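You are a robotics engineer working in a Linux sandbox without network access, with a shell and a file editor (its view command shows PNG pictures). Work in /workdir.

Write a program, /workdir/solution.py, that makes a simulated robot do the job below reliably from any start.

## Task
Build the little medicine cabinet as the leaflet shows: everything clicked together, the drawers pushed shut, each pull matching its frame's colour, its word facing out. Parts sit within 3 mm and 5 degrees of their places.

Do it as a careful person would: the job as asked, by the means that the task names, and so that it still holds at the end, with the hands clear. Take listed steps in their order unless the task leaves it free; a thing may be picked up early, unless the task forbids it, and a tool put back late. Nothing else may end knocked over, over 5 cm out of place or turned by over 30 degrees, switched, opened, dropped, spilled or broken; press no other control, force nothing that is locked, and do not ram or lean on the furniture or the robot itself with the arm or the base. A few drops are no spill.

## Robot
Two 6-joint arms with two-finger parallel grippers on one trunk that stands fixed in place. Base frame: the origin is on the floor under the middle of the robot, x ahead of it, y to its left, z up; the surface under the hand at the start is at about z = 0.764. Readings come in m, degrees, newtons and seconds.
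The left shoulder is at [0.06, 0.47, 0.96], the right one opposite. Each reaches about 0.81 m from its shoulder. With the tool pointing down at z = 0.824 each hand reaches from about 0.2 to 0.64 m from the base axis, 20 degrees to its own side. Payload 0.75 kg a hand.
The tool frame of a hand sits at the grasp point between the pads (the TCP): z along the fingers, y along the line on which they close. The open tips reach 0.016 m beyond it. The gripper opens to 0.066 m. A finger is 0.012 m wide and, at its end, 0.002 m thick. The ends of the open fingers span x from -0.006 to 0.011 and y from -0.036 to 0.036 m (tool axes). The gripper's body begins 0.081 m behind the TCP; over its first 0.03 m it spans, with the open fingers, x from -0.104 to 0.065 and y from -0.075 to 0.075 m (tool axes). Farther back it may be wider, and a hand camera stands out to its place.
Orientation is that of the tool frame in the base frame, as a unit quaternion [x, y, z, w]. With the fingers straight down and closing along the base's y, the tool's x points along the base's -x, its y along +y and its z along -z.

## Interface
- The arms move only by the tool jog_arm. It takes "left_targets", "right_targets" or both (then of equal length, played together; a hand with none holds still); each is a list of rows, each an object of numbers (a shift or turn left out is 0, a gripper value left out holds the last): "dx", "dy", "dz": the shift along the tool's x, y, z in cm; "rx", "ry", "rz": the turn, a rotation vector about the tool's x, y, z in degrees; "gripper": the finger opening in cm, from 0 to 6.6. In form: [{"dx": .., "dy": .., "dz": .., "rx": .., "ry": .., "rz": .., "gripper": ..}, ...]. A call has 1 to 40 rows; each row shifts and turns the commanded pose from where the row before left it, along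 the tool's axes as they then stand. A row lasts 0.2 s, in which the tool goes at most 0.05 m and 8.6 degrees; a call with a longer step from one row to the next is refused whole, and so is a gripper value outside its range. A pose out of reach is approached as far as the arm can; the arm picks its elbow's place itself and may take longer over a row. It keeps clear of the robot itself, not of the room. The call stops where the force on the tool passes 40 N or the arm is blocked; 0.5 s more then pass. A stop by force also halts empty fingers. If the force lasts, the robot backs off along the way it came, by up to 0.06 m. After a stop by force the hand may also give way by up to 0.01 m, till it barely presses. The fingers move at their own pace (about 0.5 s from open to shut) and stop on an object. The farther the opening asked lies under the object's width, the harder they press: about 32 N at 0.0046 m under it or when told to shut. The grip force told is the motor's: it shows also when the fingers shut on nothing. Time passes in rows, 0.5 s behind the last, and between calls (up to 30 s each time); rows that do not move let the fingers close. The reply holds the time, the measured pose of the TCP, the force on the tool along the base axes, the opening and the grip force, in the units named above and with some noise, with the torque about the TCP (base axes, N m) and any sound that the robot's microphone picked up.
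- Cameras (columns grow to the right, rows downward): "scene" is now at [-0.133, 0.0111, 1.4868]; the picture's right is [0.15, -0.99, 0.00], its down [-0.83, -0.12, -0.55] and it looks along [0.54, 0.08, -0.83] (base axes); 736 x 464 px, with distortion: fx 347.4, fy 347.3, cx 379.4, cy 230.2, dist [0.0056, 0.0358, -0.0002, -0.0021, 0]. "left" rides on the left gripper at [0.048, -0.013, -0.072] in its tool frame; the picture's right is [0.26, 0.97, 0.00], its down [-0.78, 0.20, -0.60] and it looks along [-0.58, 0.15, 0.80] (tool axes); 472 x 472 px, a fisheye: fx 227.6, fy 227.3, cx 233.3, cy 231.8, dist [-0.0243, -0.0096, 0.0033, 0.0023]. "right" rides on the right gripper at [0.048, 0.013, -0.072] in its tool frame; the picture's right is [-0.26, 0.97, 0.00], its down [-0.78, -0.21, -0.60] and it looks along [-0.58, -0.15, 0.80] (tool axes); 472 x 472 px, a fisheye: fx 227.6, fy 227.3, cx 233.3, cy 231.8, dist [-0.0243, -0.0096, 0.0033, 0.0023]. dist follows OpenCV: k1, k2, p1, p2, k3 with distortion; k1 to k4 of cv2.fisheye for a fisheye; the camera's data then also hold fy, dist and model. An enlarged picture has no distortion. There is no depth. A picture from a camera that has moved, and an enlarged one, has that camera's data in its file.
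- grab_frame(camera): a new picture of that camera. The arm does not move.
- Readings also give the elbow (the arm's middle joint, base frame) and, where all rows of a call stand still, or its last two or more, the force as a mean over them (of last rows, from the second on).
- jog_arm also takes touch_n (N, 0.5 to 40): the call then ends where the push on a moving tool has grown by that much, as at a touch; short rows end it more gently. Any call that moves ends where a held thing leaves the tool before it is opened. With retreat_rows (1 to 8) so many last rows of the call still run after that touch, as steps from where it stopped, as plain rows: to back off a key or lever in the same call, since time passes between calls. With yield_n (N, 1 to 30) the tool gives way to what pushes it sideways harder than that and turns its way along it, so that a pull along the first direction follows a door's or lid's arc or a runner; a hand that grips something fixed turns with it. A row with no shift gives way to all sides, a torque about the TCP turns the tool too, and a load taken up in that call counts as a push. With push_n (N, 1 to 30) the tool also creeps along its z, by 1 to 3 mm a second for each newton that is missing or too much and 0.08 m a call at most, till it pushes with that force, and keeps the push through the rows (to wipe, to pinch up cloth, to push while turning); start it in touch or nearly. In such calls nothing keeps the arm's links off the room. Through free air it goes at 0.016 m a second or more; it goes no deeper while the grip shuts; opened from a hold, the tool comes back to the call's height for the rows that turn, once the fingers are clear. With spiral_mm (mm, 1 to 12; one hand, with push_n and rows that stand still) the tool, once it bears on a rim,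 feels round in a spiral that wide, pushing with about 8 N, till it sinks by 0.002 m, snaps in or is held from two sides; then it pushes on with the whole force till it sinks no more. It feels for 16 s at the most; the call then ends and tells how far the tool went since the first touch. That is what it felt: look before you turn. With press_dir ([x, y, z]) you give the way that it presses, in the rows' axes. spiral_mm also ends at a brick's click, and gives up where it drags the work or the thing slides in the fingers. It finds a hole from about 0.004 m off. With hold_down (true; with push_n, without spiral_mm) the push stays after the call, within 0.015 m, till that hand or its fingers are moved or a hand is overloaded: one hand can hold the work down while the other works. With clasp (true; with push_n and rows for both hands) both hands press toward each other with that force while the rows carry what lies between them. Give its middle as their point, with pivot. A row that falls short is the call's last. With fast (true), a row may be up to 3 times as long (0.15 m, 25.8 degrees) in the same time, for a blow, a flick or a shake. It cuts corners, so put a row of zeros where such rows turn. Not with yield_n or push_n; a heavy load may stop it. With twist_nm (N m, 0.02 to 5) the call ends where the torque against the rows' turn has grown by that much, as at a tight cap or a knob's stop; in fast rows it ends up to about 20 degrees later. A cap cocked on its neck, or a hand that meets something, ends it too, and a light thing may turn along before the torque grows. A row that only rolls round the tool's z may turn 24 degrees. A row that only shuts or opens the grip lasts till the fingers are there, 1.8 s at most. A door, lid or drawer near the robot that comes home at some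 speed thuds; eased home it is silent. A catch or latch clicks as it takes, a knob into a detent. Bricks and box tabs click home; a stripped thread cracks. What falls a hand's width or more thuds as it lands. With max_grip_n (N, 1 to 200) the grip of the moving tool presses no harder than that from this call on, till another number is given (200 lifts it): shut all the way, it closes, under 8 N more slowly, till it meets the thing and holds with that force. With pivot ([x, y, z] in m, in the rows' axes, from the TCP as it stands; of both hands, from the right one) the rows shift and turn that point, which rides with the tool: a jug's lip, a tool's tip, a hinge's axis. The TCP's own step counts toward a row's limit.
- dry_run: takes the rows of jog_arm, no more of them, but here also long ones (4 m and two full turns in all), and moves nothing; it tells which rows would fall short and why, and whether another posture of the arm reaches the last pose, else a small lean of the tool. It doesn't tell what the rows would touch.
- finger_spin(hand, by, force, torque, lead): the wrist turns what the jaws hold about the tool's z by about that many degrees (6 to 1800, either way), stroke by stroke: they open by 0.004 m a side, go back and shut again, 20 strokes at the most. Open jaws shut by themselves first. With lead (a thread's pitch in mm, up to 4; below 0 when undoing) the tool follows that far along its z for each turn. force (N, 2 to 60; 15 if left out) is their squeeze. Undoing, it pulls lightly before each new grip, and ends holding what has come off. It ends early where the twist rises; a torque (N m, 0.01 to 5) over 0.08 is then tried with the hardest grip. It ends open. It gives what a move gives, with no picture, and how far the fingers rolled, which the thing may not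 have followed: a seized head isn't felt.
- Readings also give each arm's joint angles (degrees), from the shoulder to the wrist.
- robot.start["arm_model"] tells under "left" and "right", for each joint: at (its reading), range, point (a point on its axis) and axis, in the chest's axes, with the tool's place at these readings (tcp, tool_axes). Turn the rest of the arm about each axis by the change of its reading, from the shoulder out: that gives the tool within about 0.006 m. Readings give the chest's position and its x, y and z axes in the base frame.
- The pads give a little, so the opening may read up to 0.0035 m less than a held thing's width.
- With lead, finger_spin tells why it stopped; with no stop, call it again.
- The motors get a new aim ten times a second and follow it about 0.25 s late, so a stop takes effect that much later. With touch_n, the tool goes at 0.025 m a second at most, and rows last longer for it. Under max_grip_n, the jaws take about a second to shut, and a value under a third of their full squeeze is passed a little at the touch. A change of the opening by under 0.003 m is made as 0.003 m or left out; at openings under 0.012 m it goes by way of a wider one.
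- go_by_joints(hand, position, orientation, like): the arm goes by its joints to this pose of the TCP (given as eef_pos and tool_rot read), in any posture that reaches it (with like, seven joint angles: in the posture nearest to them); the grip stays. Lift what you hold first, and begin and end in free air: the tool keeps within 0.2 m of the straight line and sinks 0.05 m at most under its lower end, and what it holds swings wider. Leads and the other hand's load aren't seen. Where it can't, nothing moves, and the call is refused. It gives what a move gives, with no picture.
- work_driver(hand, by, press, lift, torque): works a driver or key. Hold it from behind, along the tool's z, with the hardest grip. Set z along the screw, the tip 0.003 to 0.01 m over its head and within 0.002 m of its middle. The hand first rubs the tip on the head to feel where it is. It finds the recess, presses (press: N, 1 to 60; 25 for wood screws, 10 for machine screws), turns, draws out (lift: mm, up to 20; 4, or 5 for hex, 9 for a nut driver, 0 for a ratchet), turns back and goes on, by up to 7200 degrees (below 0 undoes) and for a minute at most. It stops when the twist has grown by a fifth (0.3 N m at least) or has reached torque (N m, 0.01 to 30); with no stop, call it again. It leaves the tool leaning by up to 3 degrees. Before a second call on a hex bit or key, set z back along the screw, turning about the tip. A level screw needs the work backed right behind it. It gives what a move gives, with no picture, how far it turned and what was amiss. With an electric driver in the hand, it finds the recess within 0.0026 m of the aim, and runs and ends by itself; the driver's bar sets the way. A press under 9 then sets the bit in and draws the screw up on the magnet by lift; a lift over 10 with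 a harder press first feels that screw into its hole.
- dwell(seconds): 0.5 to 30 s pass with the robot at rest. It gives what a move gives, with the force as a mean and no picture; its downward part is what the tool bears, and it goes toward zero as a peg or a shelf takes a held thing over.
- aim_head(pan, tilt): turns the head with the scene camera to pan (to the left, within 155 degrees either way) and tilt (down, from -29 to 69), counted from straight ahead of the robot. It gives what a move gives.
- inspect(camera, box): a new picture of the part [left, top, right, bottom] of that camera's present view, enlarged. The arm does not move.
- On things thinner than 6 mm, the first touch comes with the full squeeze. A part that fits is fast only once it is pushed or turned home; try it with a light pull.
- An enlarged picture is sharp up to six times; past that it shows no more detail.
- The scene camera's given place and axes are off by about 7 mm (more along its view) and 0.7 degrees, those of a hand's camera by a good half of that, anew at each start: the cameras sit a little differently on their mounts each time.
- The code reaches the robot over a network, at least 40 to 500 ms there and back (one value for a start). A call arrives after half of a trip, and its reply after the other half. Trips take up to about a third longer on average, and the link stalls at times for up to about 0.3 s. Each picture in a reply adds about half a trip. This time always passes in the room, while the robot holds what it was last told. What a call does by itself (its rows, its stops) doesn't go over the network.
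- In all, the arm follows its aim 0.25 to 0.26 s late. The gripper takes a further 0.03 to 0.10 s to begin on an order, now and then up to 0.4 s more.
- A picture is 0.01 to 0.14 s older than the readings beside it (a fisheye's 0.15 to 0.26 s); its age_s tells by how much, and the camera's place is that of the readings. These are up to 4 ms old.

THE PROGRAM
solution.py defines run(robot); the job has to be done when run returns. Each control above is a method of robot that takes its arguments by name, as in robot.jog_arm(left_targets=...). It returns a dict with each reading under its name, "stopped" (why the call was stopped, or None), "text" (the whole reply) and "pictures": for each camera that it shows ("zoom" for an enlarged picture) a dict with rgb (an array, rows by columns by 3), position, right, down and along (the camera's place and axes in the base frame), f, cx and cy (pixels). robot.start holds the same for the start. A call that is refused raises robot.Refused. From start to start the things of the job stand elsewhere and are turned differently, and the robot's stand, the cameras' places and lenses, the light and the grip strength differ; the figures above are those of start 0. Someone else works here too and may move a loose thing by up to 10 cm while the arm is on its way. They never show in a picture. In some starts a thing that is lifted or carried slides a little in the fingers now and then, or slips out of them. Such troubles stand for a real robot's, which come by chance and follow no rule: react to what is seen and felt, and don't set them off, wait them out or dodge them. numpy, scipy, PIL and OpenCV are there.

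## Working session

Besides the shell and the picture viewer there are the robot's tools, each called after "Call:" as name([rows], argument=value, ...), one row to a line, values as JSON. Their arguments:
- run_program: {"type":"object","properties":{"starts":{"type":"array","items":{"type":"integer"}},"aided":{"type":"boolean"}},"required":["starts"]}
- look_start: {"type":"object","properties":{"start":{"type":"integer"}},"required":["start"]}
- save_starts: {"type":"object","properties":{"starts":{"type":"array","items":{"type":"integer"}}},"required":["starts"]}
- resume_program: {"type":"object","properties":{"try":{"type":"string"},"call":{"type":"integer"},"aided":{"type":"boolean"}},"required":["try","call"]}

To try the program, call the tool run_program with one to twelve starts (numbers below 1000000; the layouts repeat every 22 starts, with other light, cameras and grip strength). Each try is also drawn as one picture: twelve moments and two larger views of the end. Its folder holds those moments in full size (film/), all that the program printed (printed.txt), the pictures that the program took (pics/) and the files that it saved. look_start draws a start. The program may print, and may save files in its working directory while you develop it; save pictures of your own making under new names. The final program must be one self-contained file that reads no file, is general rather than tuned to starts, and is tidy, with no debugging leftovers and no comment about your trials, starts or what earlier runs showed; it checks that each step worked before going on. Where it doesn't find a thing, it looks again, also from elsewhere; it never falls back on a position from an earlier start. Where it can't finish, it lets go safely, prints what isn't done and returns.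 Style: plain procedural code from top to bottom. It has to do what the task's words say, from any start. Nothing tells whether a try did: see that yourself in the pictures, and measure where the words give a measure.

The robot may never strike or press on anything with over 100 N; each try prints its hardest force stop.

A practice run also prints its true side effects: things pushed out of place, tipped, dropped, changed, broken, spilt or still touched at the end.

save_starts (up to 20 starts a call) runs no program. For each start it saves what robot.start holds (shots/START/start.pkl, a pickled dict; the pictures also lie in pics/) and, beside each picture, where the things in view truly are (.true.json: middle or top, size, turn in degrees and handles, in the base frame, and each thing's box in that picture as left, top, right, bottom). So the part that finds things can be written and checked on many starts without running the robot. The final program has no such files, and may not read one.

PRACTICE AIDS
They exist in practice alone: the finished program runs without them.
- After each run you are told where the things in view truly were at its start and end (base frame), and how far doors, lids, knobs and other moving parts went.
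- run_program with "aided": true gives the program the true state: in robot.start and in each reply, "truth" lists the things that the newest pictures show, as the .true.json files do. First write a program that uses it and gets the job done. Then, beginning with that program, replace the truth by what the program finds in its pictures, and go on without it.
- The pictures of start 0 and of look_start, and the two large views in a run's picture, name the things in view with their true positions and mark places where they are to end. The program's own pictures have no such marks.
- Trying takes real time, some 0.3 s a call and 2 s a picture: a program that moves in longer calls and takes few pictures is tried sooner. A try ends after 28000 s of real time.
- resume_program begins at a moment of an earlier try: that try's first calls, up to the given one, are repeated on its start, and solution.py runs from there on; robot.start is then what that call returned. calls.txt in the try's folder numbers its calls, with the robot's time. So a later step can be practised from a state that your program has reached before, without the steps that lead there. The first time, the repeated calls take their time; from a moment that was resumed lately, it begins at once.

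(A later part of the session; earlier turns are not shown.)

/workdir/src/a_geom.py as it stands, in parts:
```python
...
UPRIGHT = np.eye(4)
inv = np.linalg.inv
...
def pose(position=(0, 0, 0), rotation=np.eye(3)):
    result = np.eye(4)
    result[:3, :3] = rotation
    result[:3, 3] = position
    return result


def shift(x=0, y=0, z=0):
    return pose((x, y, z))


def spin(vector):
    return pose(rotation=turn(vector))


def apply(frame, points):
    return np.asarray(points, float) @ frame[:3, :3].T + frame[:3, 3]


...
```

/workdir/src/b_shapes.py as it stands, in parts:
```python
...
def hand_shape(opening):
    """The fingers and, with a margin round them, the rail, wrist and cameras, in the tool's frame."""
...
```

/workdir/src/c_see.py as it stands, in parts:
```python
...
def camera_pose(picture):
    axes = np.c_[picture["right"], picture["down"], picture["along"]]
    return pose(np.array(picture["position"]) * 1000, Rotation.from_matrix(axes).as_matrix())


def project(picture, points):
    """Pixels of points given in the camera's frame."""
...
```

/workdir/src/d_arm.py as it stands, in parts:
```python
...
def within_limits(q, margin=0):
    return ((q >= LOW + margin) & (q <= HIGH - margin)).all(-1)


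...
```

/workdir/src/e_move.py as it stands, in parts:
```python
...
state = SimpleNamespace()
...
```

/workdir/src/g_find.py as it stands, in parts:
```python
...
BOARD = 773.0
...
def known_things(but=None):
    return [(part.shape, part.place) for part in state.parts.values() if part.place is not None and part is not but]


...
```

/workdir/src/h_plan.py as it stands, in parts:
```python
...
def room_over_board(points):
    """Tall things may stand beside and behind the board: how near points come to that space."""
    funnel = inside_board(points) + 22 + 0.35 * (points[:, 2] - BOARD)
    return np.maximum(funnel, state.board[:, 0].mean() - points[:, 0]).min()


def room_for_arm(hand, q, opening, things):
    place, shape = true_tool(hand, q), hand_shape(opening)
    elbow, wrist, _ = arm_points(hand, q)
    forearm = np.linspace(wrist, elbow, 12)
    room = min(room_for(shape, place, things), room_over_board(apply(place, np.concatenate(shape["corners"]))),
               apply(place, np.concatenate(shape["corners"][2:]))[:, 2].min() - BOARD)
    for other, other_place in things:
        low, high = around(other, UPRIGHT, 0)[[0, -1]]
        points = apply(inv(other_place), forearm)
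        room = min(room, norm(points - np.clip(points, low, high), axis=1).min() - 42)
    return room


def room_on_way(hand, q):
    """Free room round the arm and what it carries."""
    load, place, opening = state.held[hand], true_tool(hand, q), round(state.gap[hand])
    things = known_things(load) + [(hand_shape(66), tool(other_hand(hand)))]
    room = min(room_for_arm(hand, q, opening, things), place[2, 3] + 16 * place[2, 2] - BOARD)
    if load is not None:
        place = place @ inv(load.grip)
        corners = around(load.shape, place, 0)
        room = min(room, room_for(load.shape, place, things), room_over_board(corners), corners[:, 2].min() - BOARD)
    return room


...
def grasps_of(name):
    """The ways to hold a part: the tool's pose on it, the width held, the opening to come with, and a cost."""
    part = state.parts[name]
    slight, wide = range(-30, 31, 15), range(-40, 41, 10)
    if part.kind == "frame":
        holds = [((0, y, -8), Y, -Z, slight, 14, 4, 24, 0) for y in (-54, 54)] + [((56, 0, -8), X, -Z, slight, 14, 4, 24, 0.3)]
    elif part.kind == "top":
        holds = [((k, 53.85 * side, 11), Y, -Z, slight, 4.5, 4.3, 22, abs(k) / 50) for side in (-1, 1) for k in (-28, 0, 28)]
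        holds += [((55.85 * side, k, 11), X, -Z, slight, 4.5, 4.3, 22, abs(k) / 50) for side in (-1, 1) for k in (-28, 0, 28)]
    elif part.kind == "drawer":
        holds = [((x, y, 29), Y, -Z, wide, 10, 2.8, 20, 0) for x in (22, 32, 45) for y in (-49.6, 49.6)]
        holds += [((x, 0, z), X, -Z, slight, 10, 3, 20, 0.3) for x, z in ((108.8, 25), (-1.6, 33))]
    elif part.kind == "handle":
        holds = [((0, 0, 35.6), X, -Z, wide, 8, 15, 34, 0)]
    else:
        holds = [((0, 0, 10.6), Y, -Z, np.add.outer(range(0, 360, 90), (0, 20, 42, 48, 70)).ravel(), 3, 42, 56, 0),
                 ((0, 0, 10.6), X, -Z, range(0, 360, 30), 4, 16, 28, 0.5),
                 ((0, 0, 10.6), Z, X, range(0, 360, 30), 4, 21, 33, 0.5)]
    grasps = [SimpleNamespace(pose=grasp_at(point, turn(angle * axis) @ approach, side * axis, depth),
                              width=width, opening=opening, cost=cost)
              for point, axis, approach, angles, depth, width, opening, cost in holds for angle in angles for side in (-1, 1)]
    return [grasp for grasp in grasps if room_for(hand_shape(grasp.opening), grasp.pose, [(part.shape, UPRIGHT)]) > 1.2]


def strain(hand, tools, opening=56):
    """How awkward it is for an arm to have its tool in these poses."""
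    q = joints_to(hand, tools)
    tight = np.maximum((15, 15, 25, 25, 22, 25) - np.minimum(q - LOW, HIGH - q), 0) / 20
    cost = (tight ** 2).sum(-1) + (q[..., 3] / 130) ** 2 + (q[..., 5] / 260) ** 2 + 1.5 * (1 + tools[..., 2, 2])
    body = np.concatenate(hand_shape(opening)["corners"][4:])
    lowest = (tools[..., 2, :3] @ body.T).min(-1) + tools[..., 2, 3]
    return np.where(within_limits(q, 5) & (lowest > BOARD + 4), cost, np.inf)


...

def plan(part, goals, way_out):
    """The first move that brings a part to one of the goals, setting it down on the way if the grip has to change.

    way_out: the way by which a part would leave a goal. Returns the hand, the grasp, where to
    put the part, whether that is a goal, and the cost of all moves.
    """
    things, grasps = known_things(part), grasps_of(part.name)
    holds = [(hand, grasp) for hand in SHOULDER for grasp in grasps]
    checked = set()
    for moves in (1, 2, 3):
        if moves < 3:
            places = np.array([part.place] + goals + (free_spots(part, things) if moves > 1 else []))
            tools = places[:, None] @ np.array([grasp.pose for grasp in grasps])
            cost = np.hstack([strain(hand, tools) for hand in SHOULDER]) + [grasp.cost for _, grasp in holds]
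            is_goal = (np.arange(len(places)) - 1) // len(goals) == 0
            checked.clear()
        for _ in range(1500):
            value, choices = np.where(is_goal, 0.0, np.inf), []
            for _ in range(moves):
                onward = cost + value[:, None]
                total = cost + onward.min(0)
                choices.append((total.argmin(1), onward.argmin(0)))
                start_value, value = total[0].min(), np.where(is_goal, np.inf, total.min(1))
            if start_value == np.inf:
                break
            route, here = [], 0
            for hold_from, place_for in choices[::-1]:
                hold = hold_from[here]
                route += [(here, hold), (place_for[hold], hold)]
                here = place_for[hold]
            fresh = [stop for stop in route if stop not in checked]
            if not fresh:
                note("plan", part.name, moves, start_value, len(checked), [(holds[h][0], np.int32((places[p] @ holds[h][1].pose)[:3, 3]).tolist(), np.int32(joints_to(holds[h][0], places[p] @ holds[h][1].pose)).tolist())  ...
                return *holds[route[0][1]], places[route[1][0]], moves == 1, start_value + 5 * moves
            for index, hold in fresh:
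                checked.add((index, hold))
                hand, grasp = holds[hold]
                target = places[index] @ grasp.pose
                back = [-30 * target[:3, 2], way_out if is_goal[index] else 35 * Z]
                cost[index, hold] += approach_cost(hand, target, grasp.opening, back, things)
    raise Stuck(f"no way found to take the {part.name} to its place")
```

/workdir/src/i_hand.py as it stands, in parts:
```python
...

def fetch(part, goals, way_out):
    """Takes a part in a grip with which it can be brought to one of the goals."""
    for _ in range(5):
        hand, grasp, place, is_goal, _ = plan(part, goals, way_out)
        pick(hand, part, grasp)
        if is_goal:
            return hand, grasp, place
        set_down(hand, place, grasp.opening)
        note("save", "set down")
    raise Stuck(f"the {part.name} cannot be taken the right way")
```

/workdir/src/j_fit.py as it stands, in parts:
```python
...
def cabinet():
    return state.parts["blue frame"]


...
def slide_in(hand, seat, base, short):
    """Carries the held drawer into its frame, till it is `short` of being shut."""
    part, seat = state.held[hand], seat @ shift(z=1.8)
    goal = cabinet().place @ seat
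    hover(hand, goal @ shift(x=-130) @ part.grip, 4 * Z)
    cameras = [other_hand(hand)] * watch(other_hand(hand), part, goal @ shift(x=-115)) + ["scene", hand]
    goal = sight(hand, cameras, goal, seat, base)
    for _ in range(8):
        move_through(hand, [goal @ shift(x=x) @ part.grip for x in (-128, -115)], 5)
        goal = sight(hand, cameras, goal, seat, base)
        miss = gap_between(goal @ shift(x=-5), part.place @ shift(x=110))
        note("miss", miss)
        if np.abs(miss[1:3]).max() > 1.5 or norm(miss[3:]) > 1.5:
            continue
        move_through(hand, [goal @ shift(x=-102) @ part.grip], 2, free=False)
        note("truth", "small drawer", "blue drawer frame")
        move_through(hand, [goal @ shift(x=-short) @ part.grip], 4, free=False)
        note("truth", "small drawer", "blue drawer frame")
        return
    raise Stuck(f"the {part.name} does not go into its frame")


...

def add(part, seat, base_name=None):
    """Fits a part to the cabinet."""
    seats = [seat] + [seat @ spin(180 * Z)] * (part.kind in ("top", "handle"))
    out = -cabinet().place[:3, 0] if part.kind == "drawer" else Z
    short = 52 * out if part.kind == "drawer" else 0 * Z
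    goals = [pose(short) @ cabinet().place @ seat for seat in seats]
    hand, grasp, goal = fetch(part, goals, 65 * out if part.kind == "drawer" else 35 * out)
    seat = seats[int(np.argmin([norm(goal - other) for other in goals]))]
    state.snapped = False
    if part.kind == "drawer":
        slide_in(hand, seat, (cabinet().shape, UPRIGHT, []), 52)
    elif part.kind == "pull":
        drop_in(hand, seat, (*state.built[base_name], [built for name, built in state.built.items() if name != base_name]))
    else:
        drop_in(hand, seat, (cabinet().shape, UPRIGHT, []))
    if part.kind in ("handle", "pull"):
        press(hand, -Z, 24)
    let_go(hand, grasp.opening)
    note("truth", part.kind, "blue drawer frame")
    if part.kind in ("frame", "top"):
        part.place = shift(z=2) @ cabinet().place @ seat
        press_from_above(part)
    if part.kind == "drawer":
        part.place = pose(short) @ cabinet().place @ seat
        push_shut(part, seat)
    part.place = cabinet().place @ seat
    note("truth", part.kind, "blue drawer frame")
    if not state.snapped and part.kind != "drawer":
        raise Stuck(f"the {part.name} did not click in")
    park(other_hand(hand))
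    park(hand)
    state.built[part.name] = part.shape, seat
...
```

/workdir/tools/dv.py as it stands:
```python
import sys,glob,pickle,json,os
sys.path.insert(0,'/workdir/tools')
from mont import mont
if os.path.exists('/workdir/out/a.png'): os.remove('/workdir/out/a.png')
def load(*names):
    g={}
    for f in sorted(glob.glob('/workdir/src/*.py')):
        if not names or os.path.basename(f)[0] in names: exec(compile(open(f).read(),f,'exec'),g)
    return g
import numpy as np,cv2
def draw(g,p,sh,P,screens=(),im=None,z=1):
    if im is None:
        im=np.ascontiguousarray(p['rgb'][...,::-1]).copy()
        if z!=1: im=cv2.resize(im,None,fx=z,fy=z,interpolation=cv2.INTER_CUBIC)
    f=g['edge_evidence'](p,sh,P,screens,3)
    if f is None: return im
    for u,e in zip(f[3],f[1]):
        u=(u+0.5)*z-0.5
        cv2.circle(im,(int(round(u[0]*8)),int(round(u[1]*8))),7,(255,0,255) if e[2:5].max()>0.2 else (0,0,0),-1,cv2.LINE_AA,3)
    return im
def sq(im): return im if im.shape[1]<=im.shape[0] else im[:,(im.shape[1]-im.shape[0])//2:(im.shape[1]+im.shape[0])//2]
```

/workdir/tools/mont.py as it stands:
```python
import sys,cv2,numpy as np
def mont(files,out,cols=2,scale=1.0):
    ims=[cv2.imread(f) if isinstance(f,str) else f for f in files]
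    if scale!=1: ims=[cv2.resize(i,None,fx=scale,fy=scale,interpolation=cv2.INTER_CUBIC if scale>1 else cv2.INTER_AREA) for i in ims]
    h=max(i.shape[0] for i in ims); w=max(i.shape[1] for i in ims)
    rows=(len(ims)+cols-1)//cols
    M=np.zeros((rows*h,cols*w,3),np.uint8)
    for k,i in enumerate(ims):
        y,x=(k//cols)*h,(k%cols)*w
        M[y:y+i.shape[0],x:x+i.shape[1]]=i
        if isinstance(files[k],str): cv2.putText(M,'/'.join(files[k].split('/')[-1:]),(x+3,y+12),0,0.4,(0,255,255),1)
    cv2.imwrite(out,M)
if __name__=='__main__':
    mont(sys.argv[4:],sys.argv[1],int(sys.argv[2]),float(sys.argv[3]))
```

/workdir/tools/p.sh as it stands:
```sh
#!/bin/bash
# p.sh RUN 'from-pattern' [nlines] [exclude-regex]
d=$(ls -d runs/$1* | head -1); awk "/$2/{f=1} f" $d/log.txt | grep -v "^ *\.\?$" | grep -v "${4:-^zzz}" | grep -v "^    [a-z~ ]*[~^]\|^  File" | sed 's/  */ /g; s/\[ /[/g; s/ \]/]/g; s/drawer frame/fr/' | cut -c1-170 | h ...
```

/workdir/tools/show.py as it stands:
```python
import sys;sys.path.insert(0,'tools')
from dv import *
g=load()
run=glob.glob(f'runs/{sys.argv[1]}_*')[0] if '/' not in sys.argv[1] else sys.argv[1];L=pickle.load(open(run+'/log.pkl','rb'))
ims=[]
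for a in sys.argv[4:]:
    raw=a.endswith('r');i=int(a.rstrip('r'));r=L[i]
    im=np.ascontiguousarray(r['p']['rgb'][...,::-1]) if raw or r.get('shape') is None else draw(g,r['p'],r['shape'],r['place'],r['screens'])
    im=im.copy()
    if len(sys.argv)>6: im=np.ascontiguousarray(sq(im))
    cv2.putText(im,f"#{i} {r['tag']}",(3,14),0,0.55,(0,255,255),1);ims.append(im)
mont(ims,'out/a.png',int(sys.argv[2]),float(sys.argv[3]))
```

```bash
cd /workdir && tools/p.sh 025 '== prepared' 200 '~\|travel\|there\|line up\|errors\|true blue\|sight\|press [0-9]' | cut -c1-120
```

```text
== prepared call 33 t=81
 . lost []
 . plan green frame 1 0.14 10 [('left', [518, 318, 822], [-17, 34, 86, -2, 60, -18]), ('left', [459, 168, 872], [-36, 33
 . at [0.59 -0.71 1.87] [0.04 -0.12 0.13]
 . at [1.63 -0.64 -0.34] [-0.03 -0.22 -0.14]
 . at [-0.18 -0.8 -0.79] [0.07 0.12 -0.02]
 . gap 3.0
 . at [-1.41 1.37 -3.77] [-0.43 0.42 -0.06]
 . grip [-0.58 0.01 1.42 -0.38 0.37 -0.03]
 . watch right 2.58 [412 20 900] [48 32 79 28 38 -45]
 . relative [-0.05 -0.45 25.8 0.21 0.4 -0.3] [0.32 0.47 0.34 0.31 0.29 0.25]
 . relative [0.4 -1.09 8.57 0.88 -0.23 0.19] [0.31 0.47 0.32 0.28 0.29 0.25]
 true green fr [0.445, 0.22, 0.86] -90.0 0
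 . lowered [-0.06 -0.99 -3.43 1.33 0.22 0.63] [-4. 4.4 3.4]
 . relative [0.13 0.11 1.22 0.41 0.29 -0.1] [0.33 0.47 0.39 0.34 0.3 0.25]
 true green fr [0.445, 0.22, 0.853] -89.0 1
 . at [1.53 0.4 -4.35] [-0.16 -0.04 -0.2]
 true green fr [0.445, 0.22, 0.853] -89.0 0
 . fingertip left 0.2 [-31 29 88 -1 63 -2]
 . at [0.88 -0.15 0.31] [-0.07 -0.29 0.23]
 ! call 80 heard: snap
 . at [-0.69 1.23 -1.] [-0.16 0.36 0.13]
 true green fr [0.445, 0.22, 0.852] -89.0 0
== green frame call 84 t=0
 . lost []
 . plan yellow frame 1 0.01 2 [('left', [518, 571, 821], [13, 31, 90, -1, 59, 12]), ('left', [458, 276, 922], [-25, 19, 
 . at [-0.35 -0.34 0.75] [-0.06 0.12 -0.13]
 . at [1.17 -0.2 -0.75] [-0.02 -0.11 -0.06]
 . gap 3.0
 . at [-0.81 0.15 -3.12] [0.02 0.7 -0.18]
 . grip [-1.25 -0.54 0.06 -0.98 0.14 0.26]
 . watch right 1.86 [421 56 917] [52 48 42 11 70 -27]
 . relative [-0.71 -0.35 24.86 1.18 0.24 -0.71] [0.34 0.36 0.28 0.25 0.26 0.28]
 . relative [-0.28 0.32 10.54 -0.3 -0.58 0.2] [0.3 0.35 0.3 0.26 0.26 0.24]
 true yellow fr [0.445, 0.22, 0.912] -89.0 1
 . lowered [-0.94 0.45 -4.61 0.15 0.22 0.17] [-1.3 -0.6 5.1]
 . relative [-0.05 0.12 1.26 -0.01 0.21 -0.11] [0.32 0.44 0.36 0.3 0.28 0.24]
 true yellow fr [0.444, 0.221, 0.903] -89.0 0
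 . at [-1.37 1.43 -0.99] [-0.17 0.2 -0.35]
 true green fr [0.444, 0.221, 0.852] -89.0 0
 true yellow fr [0.444, 0.221, 0.903] -89.0 0
 . fingertip left 0.2 [-31 25 84 -1 70 -2]
 . at [0.53 -1.13 0.92] [-0.06 -0.34 -0.11]
 ! call 117 heard: snap
 . at [0.28 0.62 -1.56] [-0.12 -0.11 -0.11]
 true green fr [0.444, 0.221, 0.852] -89.0 0
 true yellow fr [0.444, 0.221, 0.902] -89.0 0
== yellow frame call 121 t=0
 . lost []
 . plan top 1 0.38 13 [('left', [459, 69, 800], [-45, 53, 54, -1, 73, 44]), ('left', [399, 219, 950], [-36, 13, 93, -1, 
 . at [-1.05 0.34 -0.95] [0.1 -0.11 -0.21]
 . at [-0.96 0.22 -1.55] [0.02 -0.04 0.1]
 . at [-0.54 0.11 -0.07] [0.1 0.05 -0.08]
 . gap 2.9
 . at [-1.19 1.73 -6.28] [0.7 0.44 -0.09]
 . grip [0.06 0.03 -1.04 0.7 -0.18 -0.02]
 . watch right 2.32 [411 21 983] [48 27 72 22 49 -37]
 . relative [-2.23 -0.81 24.48 -0.61 0.91 0.24] [0.31 0.32 0.29 0.28 0.27 0.29]
 . relative [0.41 0.07 10.22 -0.24 -0.65 0.03] [0.28 0.33 0.31 0.29 0.28 0.27]
 true cabinet top [0.444, 0.221, 0.945] -89.0 1
 . lowered [-0.51 -0.36 -4.17 0.33 0.24 -0.06] [-5. 2.1 6.1]
 . relative [0.53 -0.32 1.8 0.47 -0.64 0.03] [0.28 0.36 0.33 0.31 0.28 0.28]
 true cabinet top [0.444, 0.22, 0.936] -89.0 0
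 . at [0.89 0.71 -1.03] [-0.03 0.04 -0.08]
 true cabinet top [0.444, 0.221, 0.936] -89.0 0
 . fingertip left 0.2 [-31 22 79 -1 78 -2]
 . at [0.6 1.54 -2.1] [-0.09 0.35 -0.22]
 ! call 160 heard: snap
 . at [-0.18 0.62 -2.25] [-0.11 0.14 -0.27]
 true cabinet top [0.444, 0.22, 0.935] -89.0 0
== top call 164 t=0
 . lost []
 . plan handle 2 0.56 4 [('right', [550, -66, 817], [32, 59, 40, 22, 69, -65]), ('right', [331, -36, 817], [52, 30, 96, 
 . at [-0.56 -1.28 -1.28] [-0.13 0.07 -0.18]
 . at [-0.01 0.94 1.96] [0.49 -0.1 -0.05]
 . at [0.22 1.32 2.8] [0.23 -0.15 -0.13]
 . at [-1.26 0.56 2.07] [-0.12 0.03 -0.23]
 . gap 14.8
 . at [-0.47 -0.49 -2.9] [-0.39 0.24 -0.11]
 . grip [-1.14 0. -1.6 -0.53 -0.67 -0.04]
 . at [-1.17 1.77 -0.43] [-0.02 -0.16 -0.13]
== set down call 185 t=0
 . plan handle 1 0.07 2 [('left', [332, -37, 816], [-61, 55, 46, -1, 79, 27]), ('left', [454, 219, 975], [-32, 21, 76, -
 . at [0.92 -0.71 -0.87] [-0.56 -0.09 0.07]
 . at [-0.41 1.79 -4.29] [0.26 0.4 -0.04]
 . at [0.48 -0.15 -1.84] [-0.07 -0.09 -0.04]
 . at [0.51 0.03 1.24] [0.01 0.16 0.1]
 . gap 14.8
 . at [0.16 0.75 -6.69] [0.48 0.81 -0.28]
 . grip [-2.78 -0.66 0.63 -0.98 3.87 -0.8]
 . watch right 2.32 [411 21 1004] [48 26 69 21 53 -35]
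 . relative [-2.69 2. 32.29 3.37 -0.68 1.41] [0.27 0.28 0.27 0.31 0.46 0.32]
 . relative [-1.51 -0.45 13.71 0.5 -1.33 -0.1] [0.27 0.29 0.3 0.34 0.43 0.32]
 true carrying handle [0.442, 0.22, 0.966] -89.0 0
 . lowered [0.07 -0.43 -4.5 0.68 -0.68 0.04] [0.2 -0.4 2.8]
 . relative [0.28 -0.32 4.67 -0.1 -0.19 -0.] [0.28 0.29 0.27 0.3 0.42 0.33]
 true carrying handle [0.444, 0.22, 0.958] -89.0 0
 ! call 219 heard: snap
 . at [-0.38 0.35 -2.26] [-0. 0. -0.3]
 true carrying handle [0.444, 0.22, 0.954] -89.0 0
 true carrying handle [0.444, 0.22, 0.954] -89.0 0
== handle call 225 t=0
 . lost []
 . plan first drawer 1 2.14 210 [('left', [345, 23, 804], [-70, 40, 89, 51, 50, 72]), ('left', [383, 171, 814], [-57, 23
 . at [-1.13 -3.31 5.92] [-0.17 0.17 0.16]
 . at [-3.01 -11.62 15.95] [-1.8 0.62 0.69]
 . at [-2.23 -11.33 15.74] [-1.86 0.72 0.19]
 . at [-2.01 -10.82 15.44] [-1.78 0.61 -0.03]
 . gap 1.7
 . at [0.9 5.07 -10.43] [1.33 -0.26 -0.58]
 . grip [7.68 -0.05 -12.73 -0.64 1.26 0.11]
 . watch right 2.63 [244 27 863] [67 25 97 9 33 -15]
 . relative [-131. -1.33 -5.5 -3.59 0.42 1.] [0.39 0.62 0.63 0.34 0.35 0.3]
 . at [-5.99 -0.84 -2.82] [-1.38 -0.36 -1.64]
 . relative [-121.07 -2.32 -5.69 -3.19 -0.03 -0.] [0.38 0.6 0.6 0.32 0.34 0.3]
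 . miss [-6.07 -2.32 -5.63 -3.19 -0.03 -0.]
 . at [-1.35 2.45 -1.94] [-0.51 -0. -1.3]
 . relative [-116.95 0.73 -2.44 -1.22 0.34 0.86] [0.37 0.58 0.6 0.33 0.35 0.3]
 . miss [-1.96 2.38 -3.1 -1.22 0.34 0.86]
 . at [-2.76 0.36 -1.92] [-0.69 -0.39 -1.19]
 . relative [-118.8 -1.58 -4.01 -2.2 0.08 0.61] [0.38 0.59 0.61 0.33 0.35 0.3]
 . miss [-3.8 -0.41 -4.18 -2.2 0.08 0.61]
 . at [-1.82 0.24 -2.19] [-0.56 -0.07 -1.17]
 . relative [-116.98 -1.11 -3.03 -1.47 0.19 0.42] [0.39 0.58 0.62 0.33 0.35 0.3]
 . miss [-1.98 -0.31 -3.4 -1.47 0.19 0.42]
 . at [-0.09 0.63 -1.76] [-0.51 -0.48 -1.51]
 . relative [-116.2 -1.14 -2.72 -1.72 0.29 0.74] [0.38 0.58 0.62 0.33 0.35 0.3]
 . miss [-1.21 0.27 -3.31 -1.72 0.29 0.74]
 . at [-1.22 -0.28 -1.26] [-0.47 -0.2 -1.31]
 . relative [-117. -2.12 -2.85 -1.46 0.09 0.75] [0.39 0.58 0.63 0.33 0.35 0.3]
 . miss [-2.01 -0.68 -3.05 -1.46 0.09 0.75]
 . at [0.07 1.33 -1.94] [-0.47 -0.43 -1.58]
 . relative [-115.85 -0.35 -3.02 -1.57 0.31 1.05] [0.38 0.58 0.61 0.33 0.35 0.3]
 . miss [-0.87 1.66 -3.64 -1.57 0.31 1.05]
 . at [-2.21 -1.3 -1.59] [-0.72 -0.21 -0.91]
 . relative [-117.31 -2.29 -2.78 -0.9 -0.22 -0.01] [0.39 0.58 0.63 0.33 0.35 0.3]
 . miss [-2.31 -2.32 -2.36 -0.9 -0.22 -0.01]
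Traceback (most recent call last): | line 1593, in run | line 1612, in main | line 1605, in steps | line 1521, in add | 
```

```bash
cd /workdir && tools/p.sh 025 '== handle' 62 'there' | cut -c1-150; ls runs/025_start3/film | head -20
```

```text
== handle call 225 t=0
 . lost []
 . plan first drawer 1 2.14 210 [('left', [345, 23, 804], [-70, 40, 89, 51, 50, 72]), ('left', [383, 171, 814], [-57, 23, 119, 69, 36, 60])]
 . travel left 22 0.0
 ~left blue/green/white/yellow #193 0.85 [2.2 -3.5 1.8 -0. -0.1 0.1]
 . errors left [-0.39 0.72 -0.33 1.36 -1.51 0.4 5.48 1.74 2.33] shift [-0.82 -2.04 1.02 -0.09 -0.35 0.1]
 ~left white #194 0.85 [0.2 0.2 0.9 -0.9 0.1 -0.5]
 . at [-1.13 -3.31 5.92] [-0.17 0.17 0.16]
 . at [-3.01 -11.62 15.95] [-1.8 0.62 0.69]
 . at [-2.23 -11.33 15.74] [-1.86 0.72 0.19]
 . at [-2.01 -10.82 15.44] [-1.78 0.61 -0.03]
 . gap 1.7
 . at [0.9 5.07 -10.43] [1.33 -0.26 -0.58]
 ~left white #195 0.81 [0.5 -0.1 0. -1. 0.8 -0.5]
 . grip [7.68 -0.05 -12.73 -0.64 1.26 0.11]
 . travel left 30 101.63
 ~left blue/yellow #196 0.82 [-8.4 -22.1 3.2 -2.3 0.6 -1.4]
 . errors left [-0.25 0.7 -0.43 1.32 -1.31 0.66 5.36 0.6 1.54] shift [0.77 0.62 0.78 0.19 0.14 0.06]
 . watch right 2.63 [244 27 863] [67 25 97 9 33 -15]
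 . travel right 24 0.0
 ~right blue/green/red/white/yellow #197 0.83 [1.2 -1.9 -0.5 -0.4 -0.1 -0.4]
 . errors right [1.61 0.16 -0.11 -4.32 -0.61 4.67 9.64 4.88 0.01] shift [1.39 -0.11 -0.6 -0.04 -0.22 0.01]
 ~right blue/green/red/white/yellow #198 0.80 [-0.4 -0.2 0.2 -0.3 0.1 -0.1]
 ~right white #199 0.76 [-1.2 -3.5 -5.6 -4. 0.4 -0.2]
 . sight right [-1.19 -3.46 -5.64 -4.01 0.37 -0.24] [0.64 1.53 0.83 0.44 0.41 0.46]
 ~scene blue/green/red/white/yellow #200 0.86 [1. 0.3 -1.1 0. -0. -0.1]
 ~scene white #201 0.89 [-1.2 0.4 -1.1 0.6 -1.1 -0.]
 . sight scene [-2.39 -3. -6.76 -3.36 -0.72 -0.21] [3.42 2.2 5.9 1.7 3.25 1.26]
 ~left blue/green/red/white/yellow #202 0.90 [1.6 -0.3 -0.7 -0. 0.2 -0.4]
 ~left white #203 0.71 [-0.8 -0.3 0.5 -0.7 0.4 0.]
 . sight left [-2.14 -3.45 -5.13 -4.7 0.88 -0.05] [0.88 1.08 2.1 0.6 1.01 0.55]
 ~right blue/green/red/white/yellow #204 0.79 [0. -0. 0. -0. -0. -0.]
 ~right white #205 0.75 [0.3 -0.1 -0. 0.1 -0.2 -0.2]
 . sight right [0.32 -0.11 -0.04 0.15 -0.17 -0.23] [0.63 1.52 0.82 0.43 0.41 0.45]
 ~scene blue/green/red/white/yellow #206 0.86 [0.1 0. -0.1 -0. 0. -0.]
 ~scene white #207 0.89 [-1.2 0.6 -1.1 0.6 -1.1 -0.]
 . sight scene [-0.84 0.48 -1.11 0.79 -1.27 -0.24] [3.43 2.2 5.89 1.7 3.25 1.26]
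 ~left blue/green/red/white/yellow #208 0.89 [0. -0. -0.2 -0. 0.2 -0.]
 ~left white #209 0.71 [-0.7 -0.3 0.1 -0.7 0.2 0.]
 . sight left [-0.43 -0.09 -0.02 -0.52 0.12 -0.02] [0.93 1.08 2.22 0.6 1.06 0.55]
 . relative [-131. -1.33 -5.5 -3.59 0.42 1.] [0.39 0.62 0.63 0.34 0.35 0.3]
 . at [-5.99 -0.84 -2.82] [-1.38 -0.36 -1.64]
 ~right blue/green/red/white/yellow #210 0.81 [-0.3 -0.2 -0.1 -0.4 0.1 -0.1]
 ~right white #211 0.78 [1. 0.7 -1.4 -1.2 -0.3 -0.7]
 . sight right [1.01 0.67 -1.42 -1.15 -0.33 -0.73] [0.64 1.49 0.8 0.42 0.41 0.46]
 ~scene blue/green/red/white/yellow #212 0.87 [0.9 0.3 -1.1 0. 0. -0.]
 ~scene white #213 0.93 [-0.8 1.2 -2.1 2.1 -1.2 0.1]
 . sight scene [0.19 1.76 -3.45 0.92 -1.56 -0.56] [3.85 2.87 6.62 1.51 3.3 1.24]
 ~left blue/green/red/white/yellow #214 0.90 [0.6 -0.1 -4. 0.1 0.8 -0.2]
 ~left white #215 0.72 [-1.1 -0.7 0.3 -0.5 -0.3 0.]
 . sight left [-0.17 0.41 -1.27 -1.54 -0.57 -0.47] [0.96 0.96 2.13 0.59 1.05 0.53]
 ~right blue/green/red/white/yellow #216 0.81 [-0. 0. -0. -0. 0. 0.]
 ~right white #217 0.79 [0.6 0.4 -0.2 0.1 0. -0.4]
 . sight right [0.56 0.41 -0.16 0.1 0.03 -0.39] [0.64 1.49 0.79 0.41 0.41 0.46]
 ~scene blue/green/red/white/yellow #218 0.87 [0. 0. -0. -0. 0. -0.]
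 ~scene white #219 0.91 [-0.9 1.1 -1.9 2. -1.1 0.1]
 . sight scene [-0.3 1.51 -2.09 2.07 -1.07 -0.25] [3.87 2.88 6.63 1.52 3.32 1.24]
 ~left blue/green/red/white/yellow #220 0.88 [0.1 -0.1 -0.7 0. 0.6 -0.]
 ~left white #221 0.73 [-0.8 -0.7 -0.9 -0.6 -0.9 0.]
 . sight left [-0.24 0.07 -1.16 -0.42 -0.79 -0.13] [0.95 0.96 2.1 0.59 1.03 0.53]
 . relative [-121.07 -2.32 -5.69 -3.19 -0.03 -0.] [0.38 0.6 0.6 0.32 0.34 0.3]
 . miss [-6.07 -2.32 -5.63 -3.19 -0.03 -0.]
00_0s.png
01_22s.png
02_46s.png
03_74s.png
04_102s.png
05_132s.png
06_171s.png
07_223s.png
08_287s.png
09_357s.png
10_443s.png
11_534s.png
```

View /workdir/runs/025_start3/film.png

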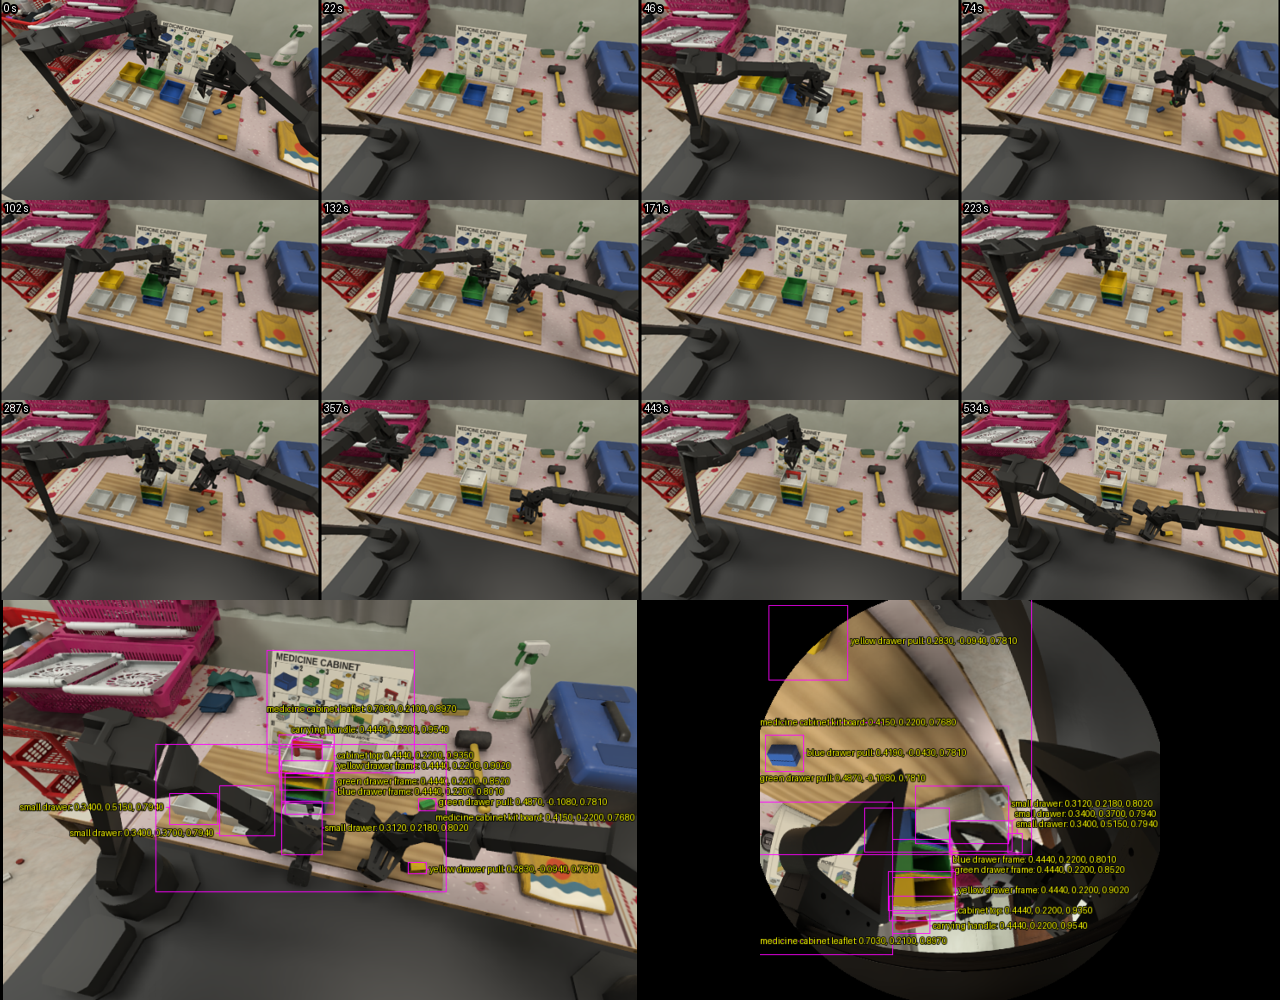

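```bash
cd /workdir && cat > tools/mv.py <<'EOF'
import pickle,glob,sys,numpy as np
np.set_printoptions(precision=1,suppress=True,linewidth=170)
M=pickle.load(open(glob.glob('runs/%s_*'%sys.argv[1])[0]+'/moves.pkl','rb'))
for m in M:
    if int(sys.argv[2])<=m['n']<=int(sys.argv[3]): print(m['h'][0],m['n'],len(m['aims']),'q',m['q'],'q-aim',m['q']-m['aims'][-1],'F',m['F'],'T',(m['T']*100).round(),m['x'][:80])
EOF
python3 tools/mv.py 025 226 252; python3 tools/show.py 025 3 0.9 193 194 195 211 213 215
```

```text
l 227 41 q [-72.9  35.4  89.7  48.7  55.3  75.5] q-aim [-0.2  0.6  0.8  0.2  0.2 -0.9] F [-1.6  6.   0.9] T [13.  2. 13.] 
l 228 6 q [-72.8  35.4  89.5  48.3  55.3  76. ] q-aim [-0.3  1.4  0.3  0.  -0.1 -0.2] F [ 0.9 -2.9 -1.4] T [10. -6.  0.] 
l 229 2 q [-72.8  35.4  89.5  48.6  55.4  75.6] q-aim [-0.3  1.4  0.3  0.3  0.  -0.6] F [ 1.9 -5.8 -1.2] T [-1.  4.  1.] 
l 232 7 q [-72.4  37.3  90.1  50.8  52.3  73.2] q-aim [-0.4  0.4  0.2 -0.3  0.2  0.8] F [-2.   4.8  6.1] T [  2. 100. -24.] 
l 233 10 q [-71.5  38.6  88.6  52.   50.4  73.7] q-aim [-0.9 -0.5 -0.4 -0.3 -0.   1.9] F [-2.6  4.4 18.8] T [  3. 319. -62.] 
l 234 9 q [-71.5  38.6  88.7  52.3  50.3  73.1] q-aim [-0.9 -0.7 -0.3 -0.1 -0.1  1.6] F [-1.9  2.5 19. ] T [  5. 318. -57.] 
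l 235 9 q [-71.4  38.6  88.7  52.1  50.2  73. ] q-aim [-1.  -0.8 -0.5 -0.3 -0.1  1.6] F [-2.5  3.4 20.5] T [  8. 347. -57.] 
l 236 2 q [-71.4  38.6  88.8  52.   50.3  73. ] q-aim [-1.  -0.9 -0.5 -0.4 -0.1  1.6] F [-0.7  1.6 20.6] T [ 11. 328. -40.] 
l 237 8 q [-71.2  34.7  88.1  48.3  54.2  77.7] q-aim [-0.4  2.1  1.   0.3 -0.2 -0.9] F [ 0.6 -0.8 -4.1] T [-10.  -4. -12.] 
l 239 34 q [-70.1  17.5 127.5  65.7  44.2  52.5] q-aim [-0.5  0.9  0.3 -0.2  0.2 -0.3] F [0.  2.5 1.4] T [-14.  51. -22.] 
r 241 28 q [ 67.6  25.4  97.1   9.4  33.2 -15.2] q-aim [-0.   0.9  0.7 -0.6 -0.1  0.5] F [-1.7 -2.7 -1.2] T [ 18. -10.  -3.] 
l 246 9 q [-69.   18.4 125.7  65.1  44.5  55.9] q-aim [-1.1 -0.1  1.6  1.  -1.6 -3.1] F [-3.5  1.5  2.7] T [-20.  75. -11.] 
l 250 10 q [-68.5  19.  124.4  63.2  46.1  59. ] q-aim [-0.6 -0.1  1.6  1.2 -1.3 -2.8] F [-0.4  0.7  0.8] T [-13.  26.  -9.] 
```

View /workdir/out/a.png

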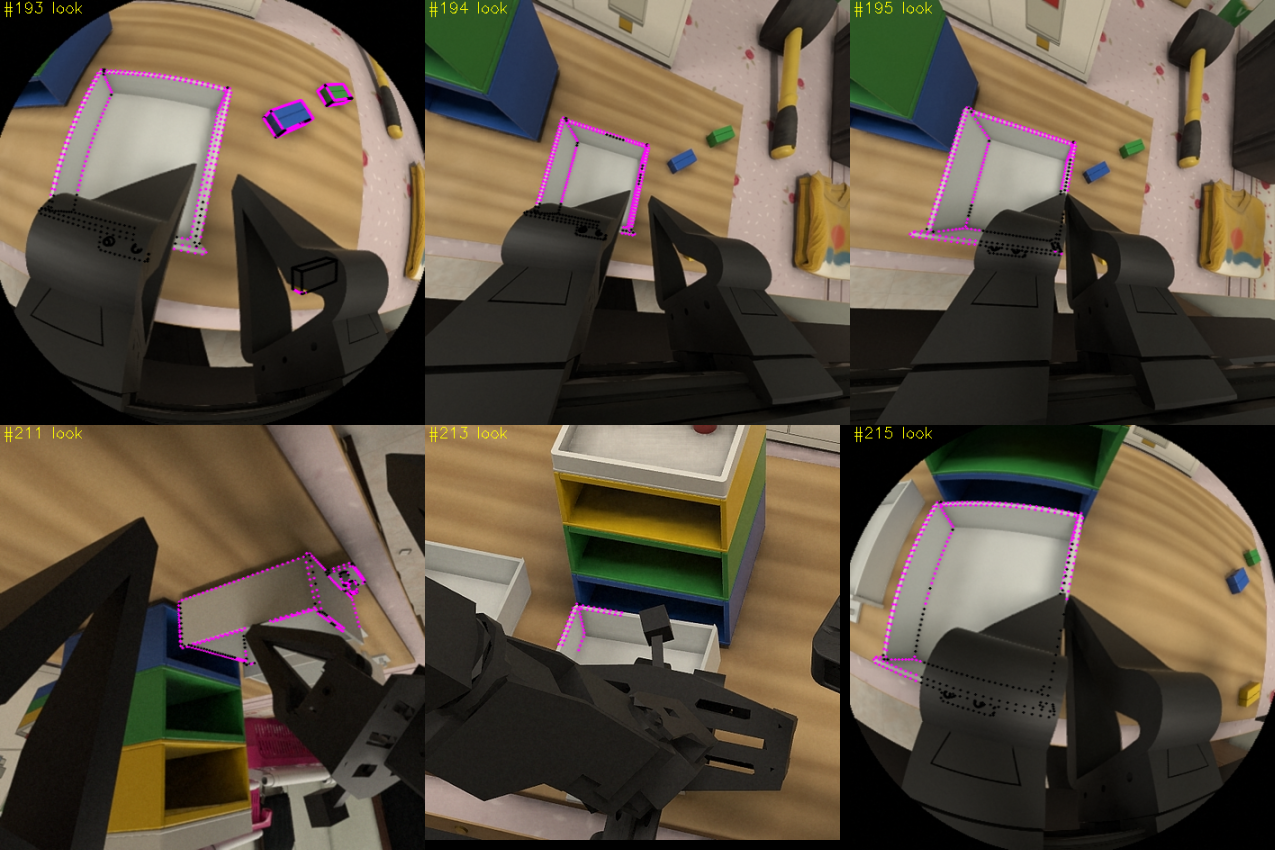

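```bash
cd /workdir && python3 - <<'EOF'
import sys;sys.path.insert(0,'tools')
from dv import *
g=load();globals().update(g);np.set_printoptions(precision=1,suppress=True)
L=pickle.load(open('runs/025_start3/log.pkl','rb'))
s=pickle.load(open('shots/3/start.pkl','rb'))
views=[(s['pictures']['scene'],camera_pose(s['pictures']['scene'])),(L[194]['p'],L[194]['eye']),(L[211]['p'],L[211]['eye']),(s['pictures']['right'],camera_pose(s['pictures']['right']))]
ims=[]
for p,C in views:
    im=np.ascontiguousarray(p['rgb'][...,::-1]).copy()
    for x,z,col in((180,833,(0,0,255)),(160,833,(0,255,0)),(200,800,(255,255,0)),(180,764,(255,0,255))):
        P=apply(inv(C),[(x,y,z) for y in range(-600,600,12)]);P=P[P[:,2]>20]
        for u in project(p,P): cv2.circle(im,(int(u[0]),int(u[1])),1,col,-1)
    ims.append(cv2.convertScaleAbs(im,alpha=1.5))
mont(ims,'out/a.png',2,1)
EOF
```

```text
(no output)
```

View /workdir/out/a.png

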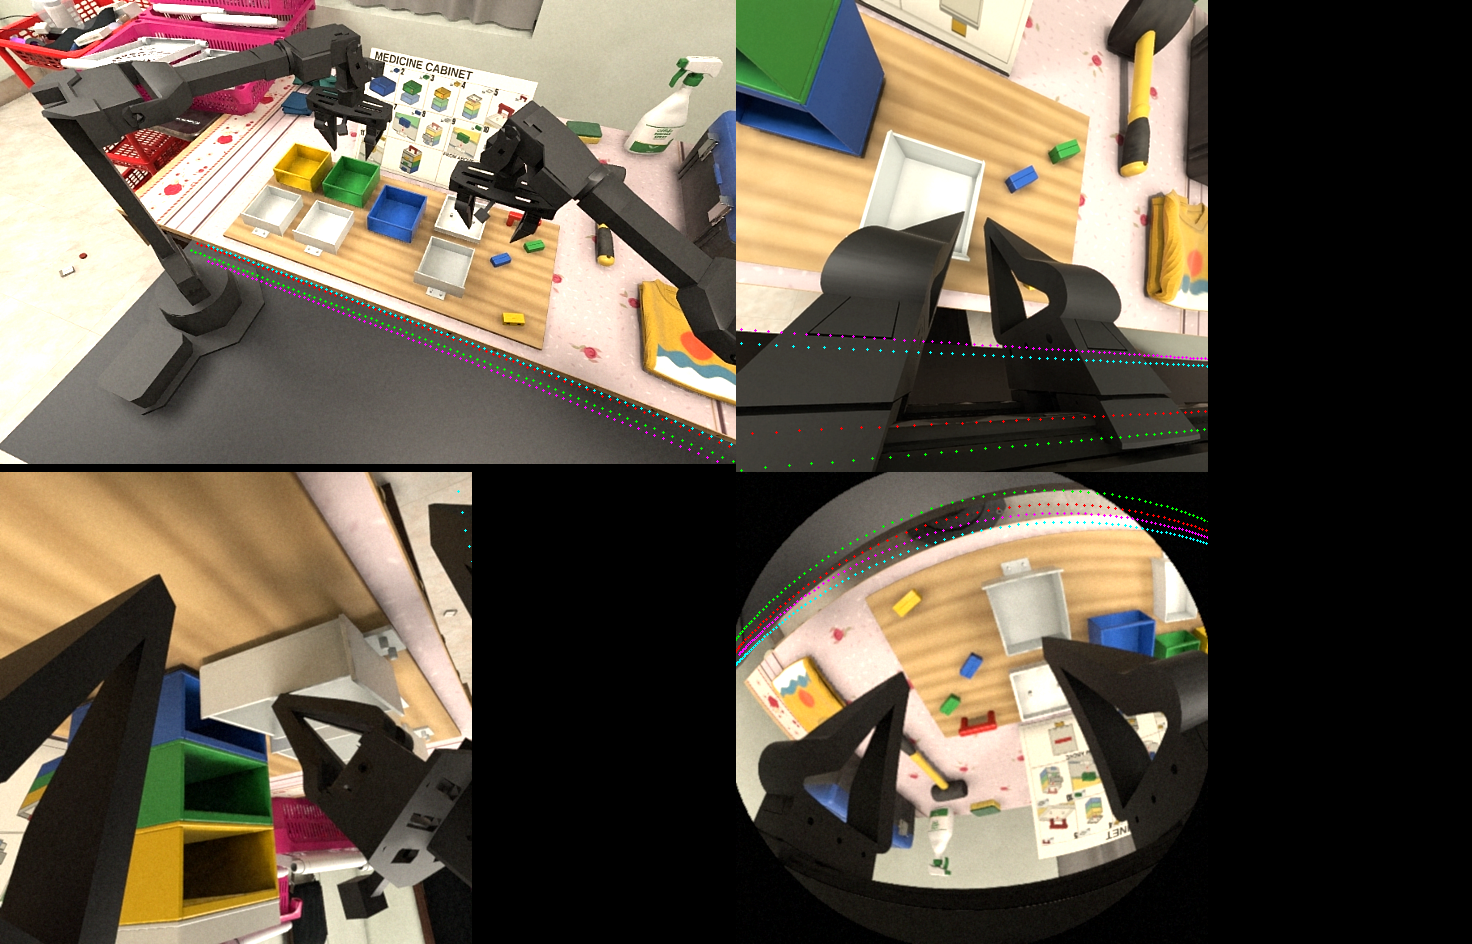

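```bash
cd /workdir && python3 - <<'EOF'
s=open('src/h_plan.py').read()
s=s.replace('''def room_for_arm(''','''def room_over_stand(points):
    """How near points come to the plate on which the arms stand."""
    return np.maximum(points[..., 0] - 192, points[..., 2] - 837).min(-1)


def room_for_arm(''')
s=s.replace('''               apply(place, np.concatenate(shape["corners"][2:]))[:, 2].min() - BOARD)''','''               room_over_stand(apply(place, shape["edges"][:, :3])),
               apply(place, np.concatenate(shape["corners"][2:]))[:, 2].min() - BOARD)''')
s=s.replace("room_over_board(corners), corners[:, 2].min() - BOARD)","room_over_board(corners), room_over_stand(corners),\n                   corners[:, 2].min() - BOARD)")
s=s.replace('''    body = np.concatenate(hand_shape(opening)["corners"][4:])
    lowest = (tools[..., 2, :3] @ body.T).min(-1) + tools[..., 2, 3]
    return np.where(within_limits(q, 5) & (lowest > BOARD + 4), cost, np.inf)''','''    body = np.concatenate(hand_shape(opening)["corners"][4:]) @ np.swapaxes(tools[..., :3, :3], -1, -2) + tools[..., None, :3, 3]
    return np.where(within_limits(q, 5) & (body[..., 2].min(-1) > BOARD + 4) & (room_over_stand(body) > 3), cost, np.inf)''')
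s=s.replace("slight, wide = range(-30, 31, 15), range(-40, 41, 10)","slight, wide = range(-30, 31, 15), range(-50, 51, 10)")
s=s.replace("for x in (22, 32, 45) for y","for x in (14, 22, 32, 45) for y")
s=s.replace('''def plan(part, goals, way_out):
    """The first move that brings a part to one of the goals, setting it down on the way if the grip has to change.

    way_out: the way by which a part would leave a goal. Returns the hand, the grasp, where to
    put the part, whether that is a goal, and the cost of all moves.
    """
    things, grasps = known_things(part), grasps_of(part.name)''','''def plan(part, goals, things):
    """The first move that brings a part to one of the goals, setting it down on the way if the grip has to change.

    A goal has a place, the way by which the part would leave it, and a cost. Returns the hand,
    the grasp, where to put the part, the goal if that is one, and the cost of all moves.
    """
    grasps = grasps_of(part.name)''')
s=s.replace("places = np.array([part.place] + goals + (free","places = np.array([part.place] + [goal.place for goal in goals] + (free")
s=s.replace('''            checked.clear()
''','''            cost[is_goal] += [[goal.cost] for goal in goals]
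            checked.clear()
''')
s=s.replace("return *holds[route[0][1]], places[route[1][0]], moves == 1, start_value + 5 * moves","return *holds[route[0][1]], places[route[1][0]], goals[route[1][0] - 1] if moves == 1 else None, start_value + 5 * moves")
s=s.replace("back = [-30 * target[:3, 2], way_out if is_goal[index] else 35 * Z]","way_out = goals[index - 1].way_out if is_goal[index] else 35 * Z\n                back = [-30 * target[:3, 2], way_out / 2, way_out]")
open('src/h_plan.py','w').write(s)

s=open('src/i_hand.py').read()
s=s.replace("def fetch(part, goals, way_out):","def fetch(part, goals):").replace("hand, grasp, place, is_goal, _ = plan(part, goals, way_out)","hand, grasp, place, goal, _ = plan(part, goals, known_things(part))").replace('''        if is_goal:
            return hand, grasp, place''','''        if goal is not None:
            return hand, grasp, goal''')
open('src/i_hand.py','w').write(s)

s=open('src/j_fit.py').read()
a=s.index('def add(');b=s.index('    state.snapped = False\n    if part.kind == "drawer":')
s=s[:a]+'''def goals_for(part, seat):
    """Where the hand may let a part go. A drawer that is left far out tips, unless the board is close below it."""
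    place = cabinet().place
    if part.kind == "drawer":
        return [SimpleNamespace(seat=seat, place=place @ seat @ shift(x=-short), way_out=(short - 126) * place[:3, 0], cost=short / 30, short=short)
                for short in (34, 44, 54, 66, 80) if short < 60 or seat[2, 3] < 0]
    return [SimpleNamespace(seat=turned, place=place @ turned, way_out=35 * Z, cost=0)
            for turned in [seat] + [seat @ spin(180 * Z)] * (part.kind in ("top", "handle"))]


def add(part, seat, base_name=None):
    """Fits a part to the cabinet."""
    hand, grasp, goal = fetch(part, goals_for(part, seat))
    seat = goal.seat
'''+s[b:]
s=s.replace("(cabinet().shape, UPRIGHT, []), 52)","(cabinet().shape, UPRIGHT, []), goal.short)")
s=s.replace("part.place = pose(short) @ cabinet().place @ seat","part.place = cabinet().place @ seat @ shift(x=-goal.short)")
s=s.replace("goal @ shift(x=-130) @ part.grip, 4 * Z","goal @ shift(x=-126) @ part.grip, 4 * Z").replace("for x in (-128, -115)","for x in (-126, -115)")
open('src/j_fit.py','w').write(s)
EOF
cat tools/plan_test.py
```

```text
import sys,time;sys.path.insert(0,'tools')
from dv import *
g=load();exec(open('dev.py').read(),g);globals().update({k:v for k,v in g.items() if not k.startswith('__')})
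def setup(n):
    T=json.load(open(f'shots/{n}/pics/000_scene.true.json'))['things']
    class R: start=pickle.load(open(f'shots/{n}/start.pkl','rb'))
    begin(R);P=state.parts;dr=[t for t in T if t['name']=='small drawer']
    for name,p in P.items():
        ts=[t for t in T if t['name'].split()[-1]==p.kind and(p.kind in('top','handle') or t['name'].split()[0]==name.split()[0])]
        if p.kind=='drawer': ts=[dr.pop()] if dr else []
        if not ts: return False
        p.place=tpose(ts[0])
    b=P['blue frame'].place[:3,3];state.board=np.array([(b[0]-30+x,b[1]+y,773) for x,y in((-170,-380),(170,-380),(170,380),(-170,380))]);return True
if __name__=='__main__':
  for n in map(int,sys.argv[1:]):
    if not setup(n): print(n,'incomplete');continue
    P=state.parts;B=P['blue frame'].place;print('layout',n)
    ORDER=[n.split()[0] for n in sorted([n for n in P if 'drawer' in n],key=lambda n:P[n].place[1,3])]
    seq=[('green frame',shift(z=50),Z),('yellow frame',shift(z=100),Z),('top',shift(z=100),Z),('handle',shift(z=102.5),Z)]
    for k,(d,c) in enumerate(zip(ORDER,COLOURS)): seq+=[(d+' drawer',shift(-58,0,-46.5+50*k),-X),(c+' pull',shift(-72,0,-43+50*k),Z)]
    for name,seat,out in seq:
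        p=P[name];goals=[B@seat@(shift(x=-58) if p.kind=='drawer' else UPRIGHT)]+([B@seat@spin(180*Z)] if name in('top','handle') else [])
        t=time.time()
        try:
          for i in range(4):
            h,gr,pl,done,_=plan(p,goals,out*(60 if p.kind=='drawer' else 35));p.place=pl
            if done: break
        except Stuck as e: print('FAIL',e)
        p.place=B@seat
        if time.time()-t>5: print('  time %.0f'%(time.time()-t))
```

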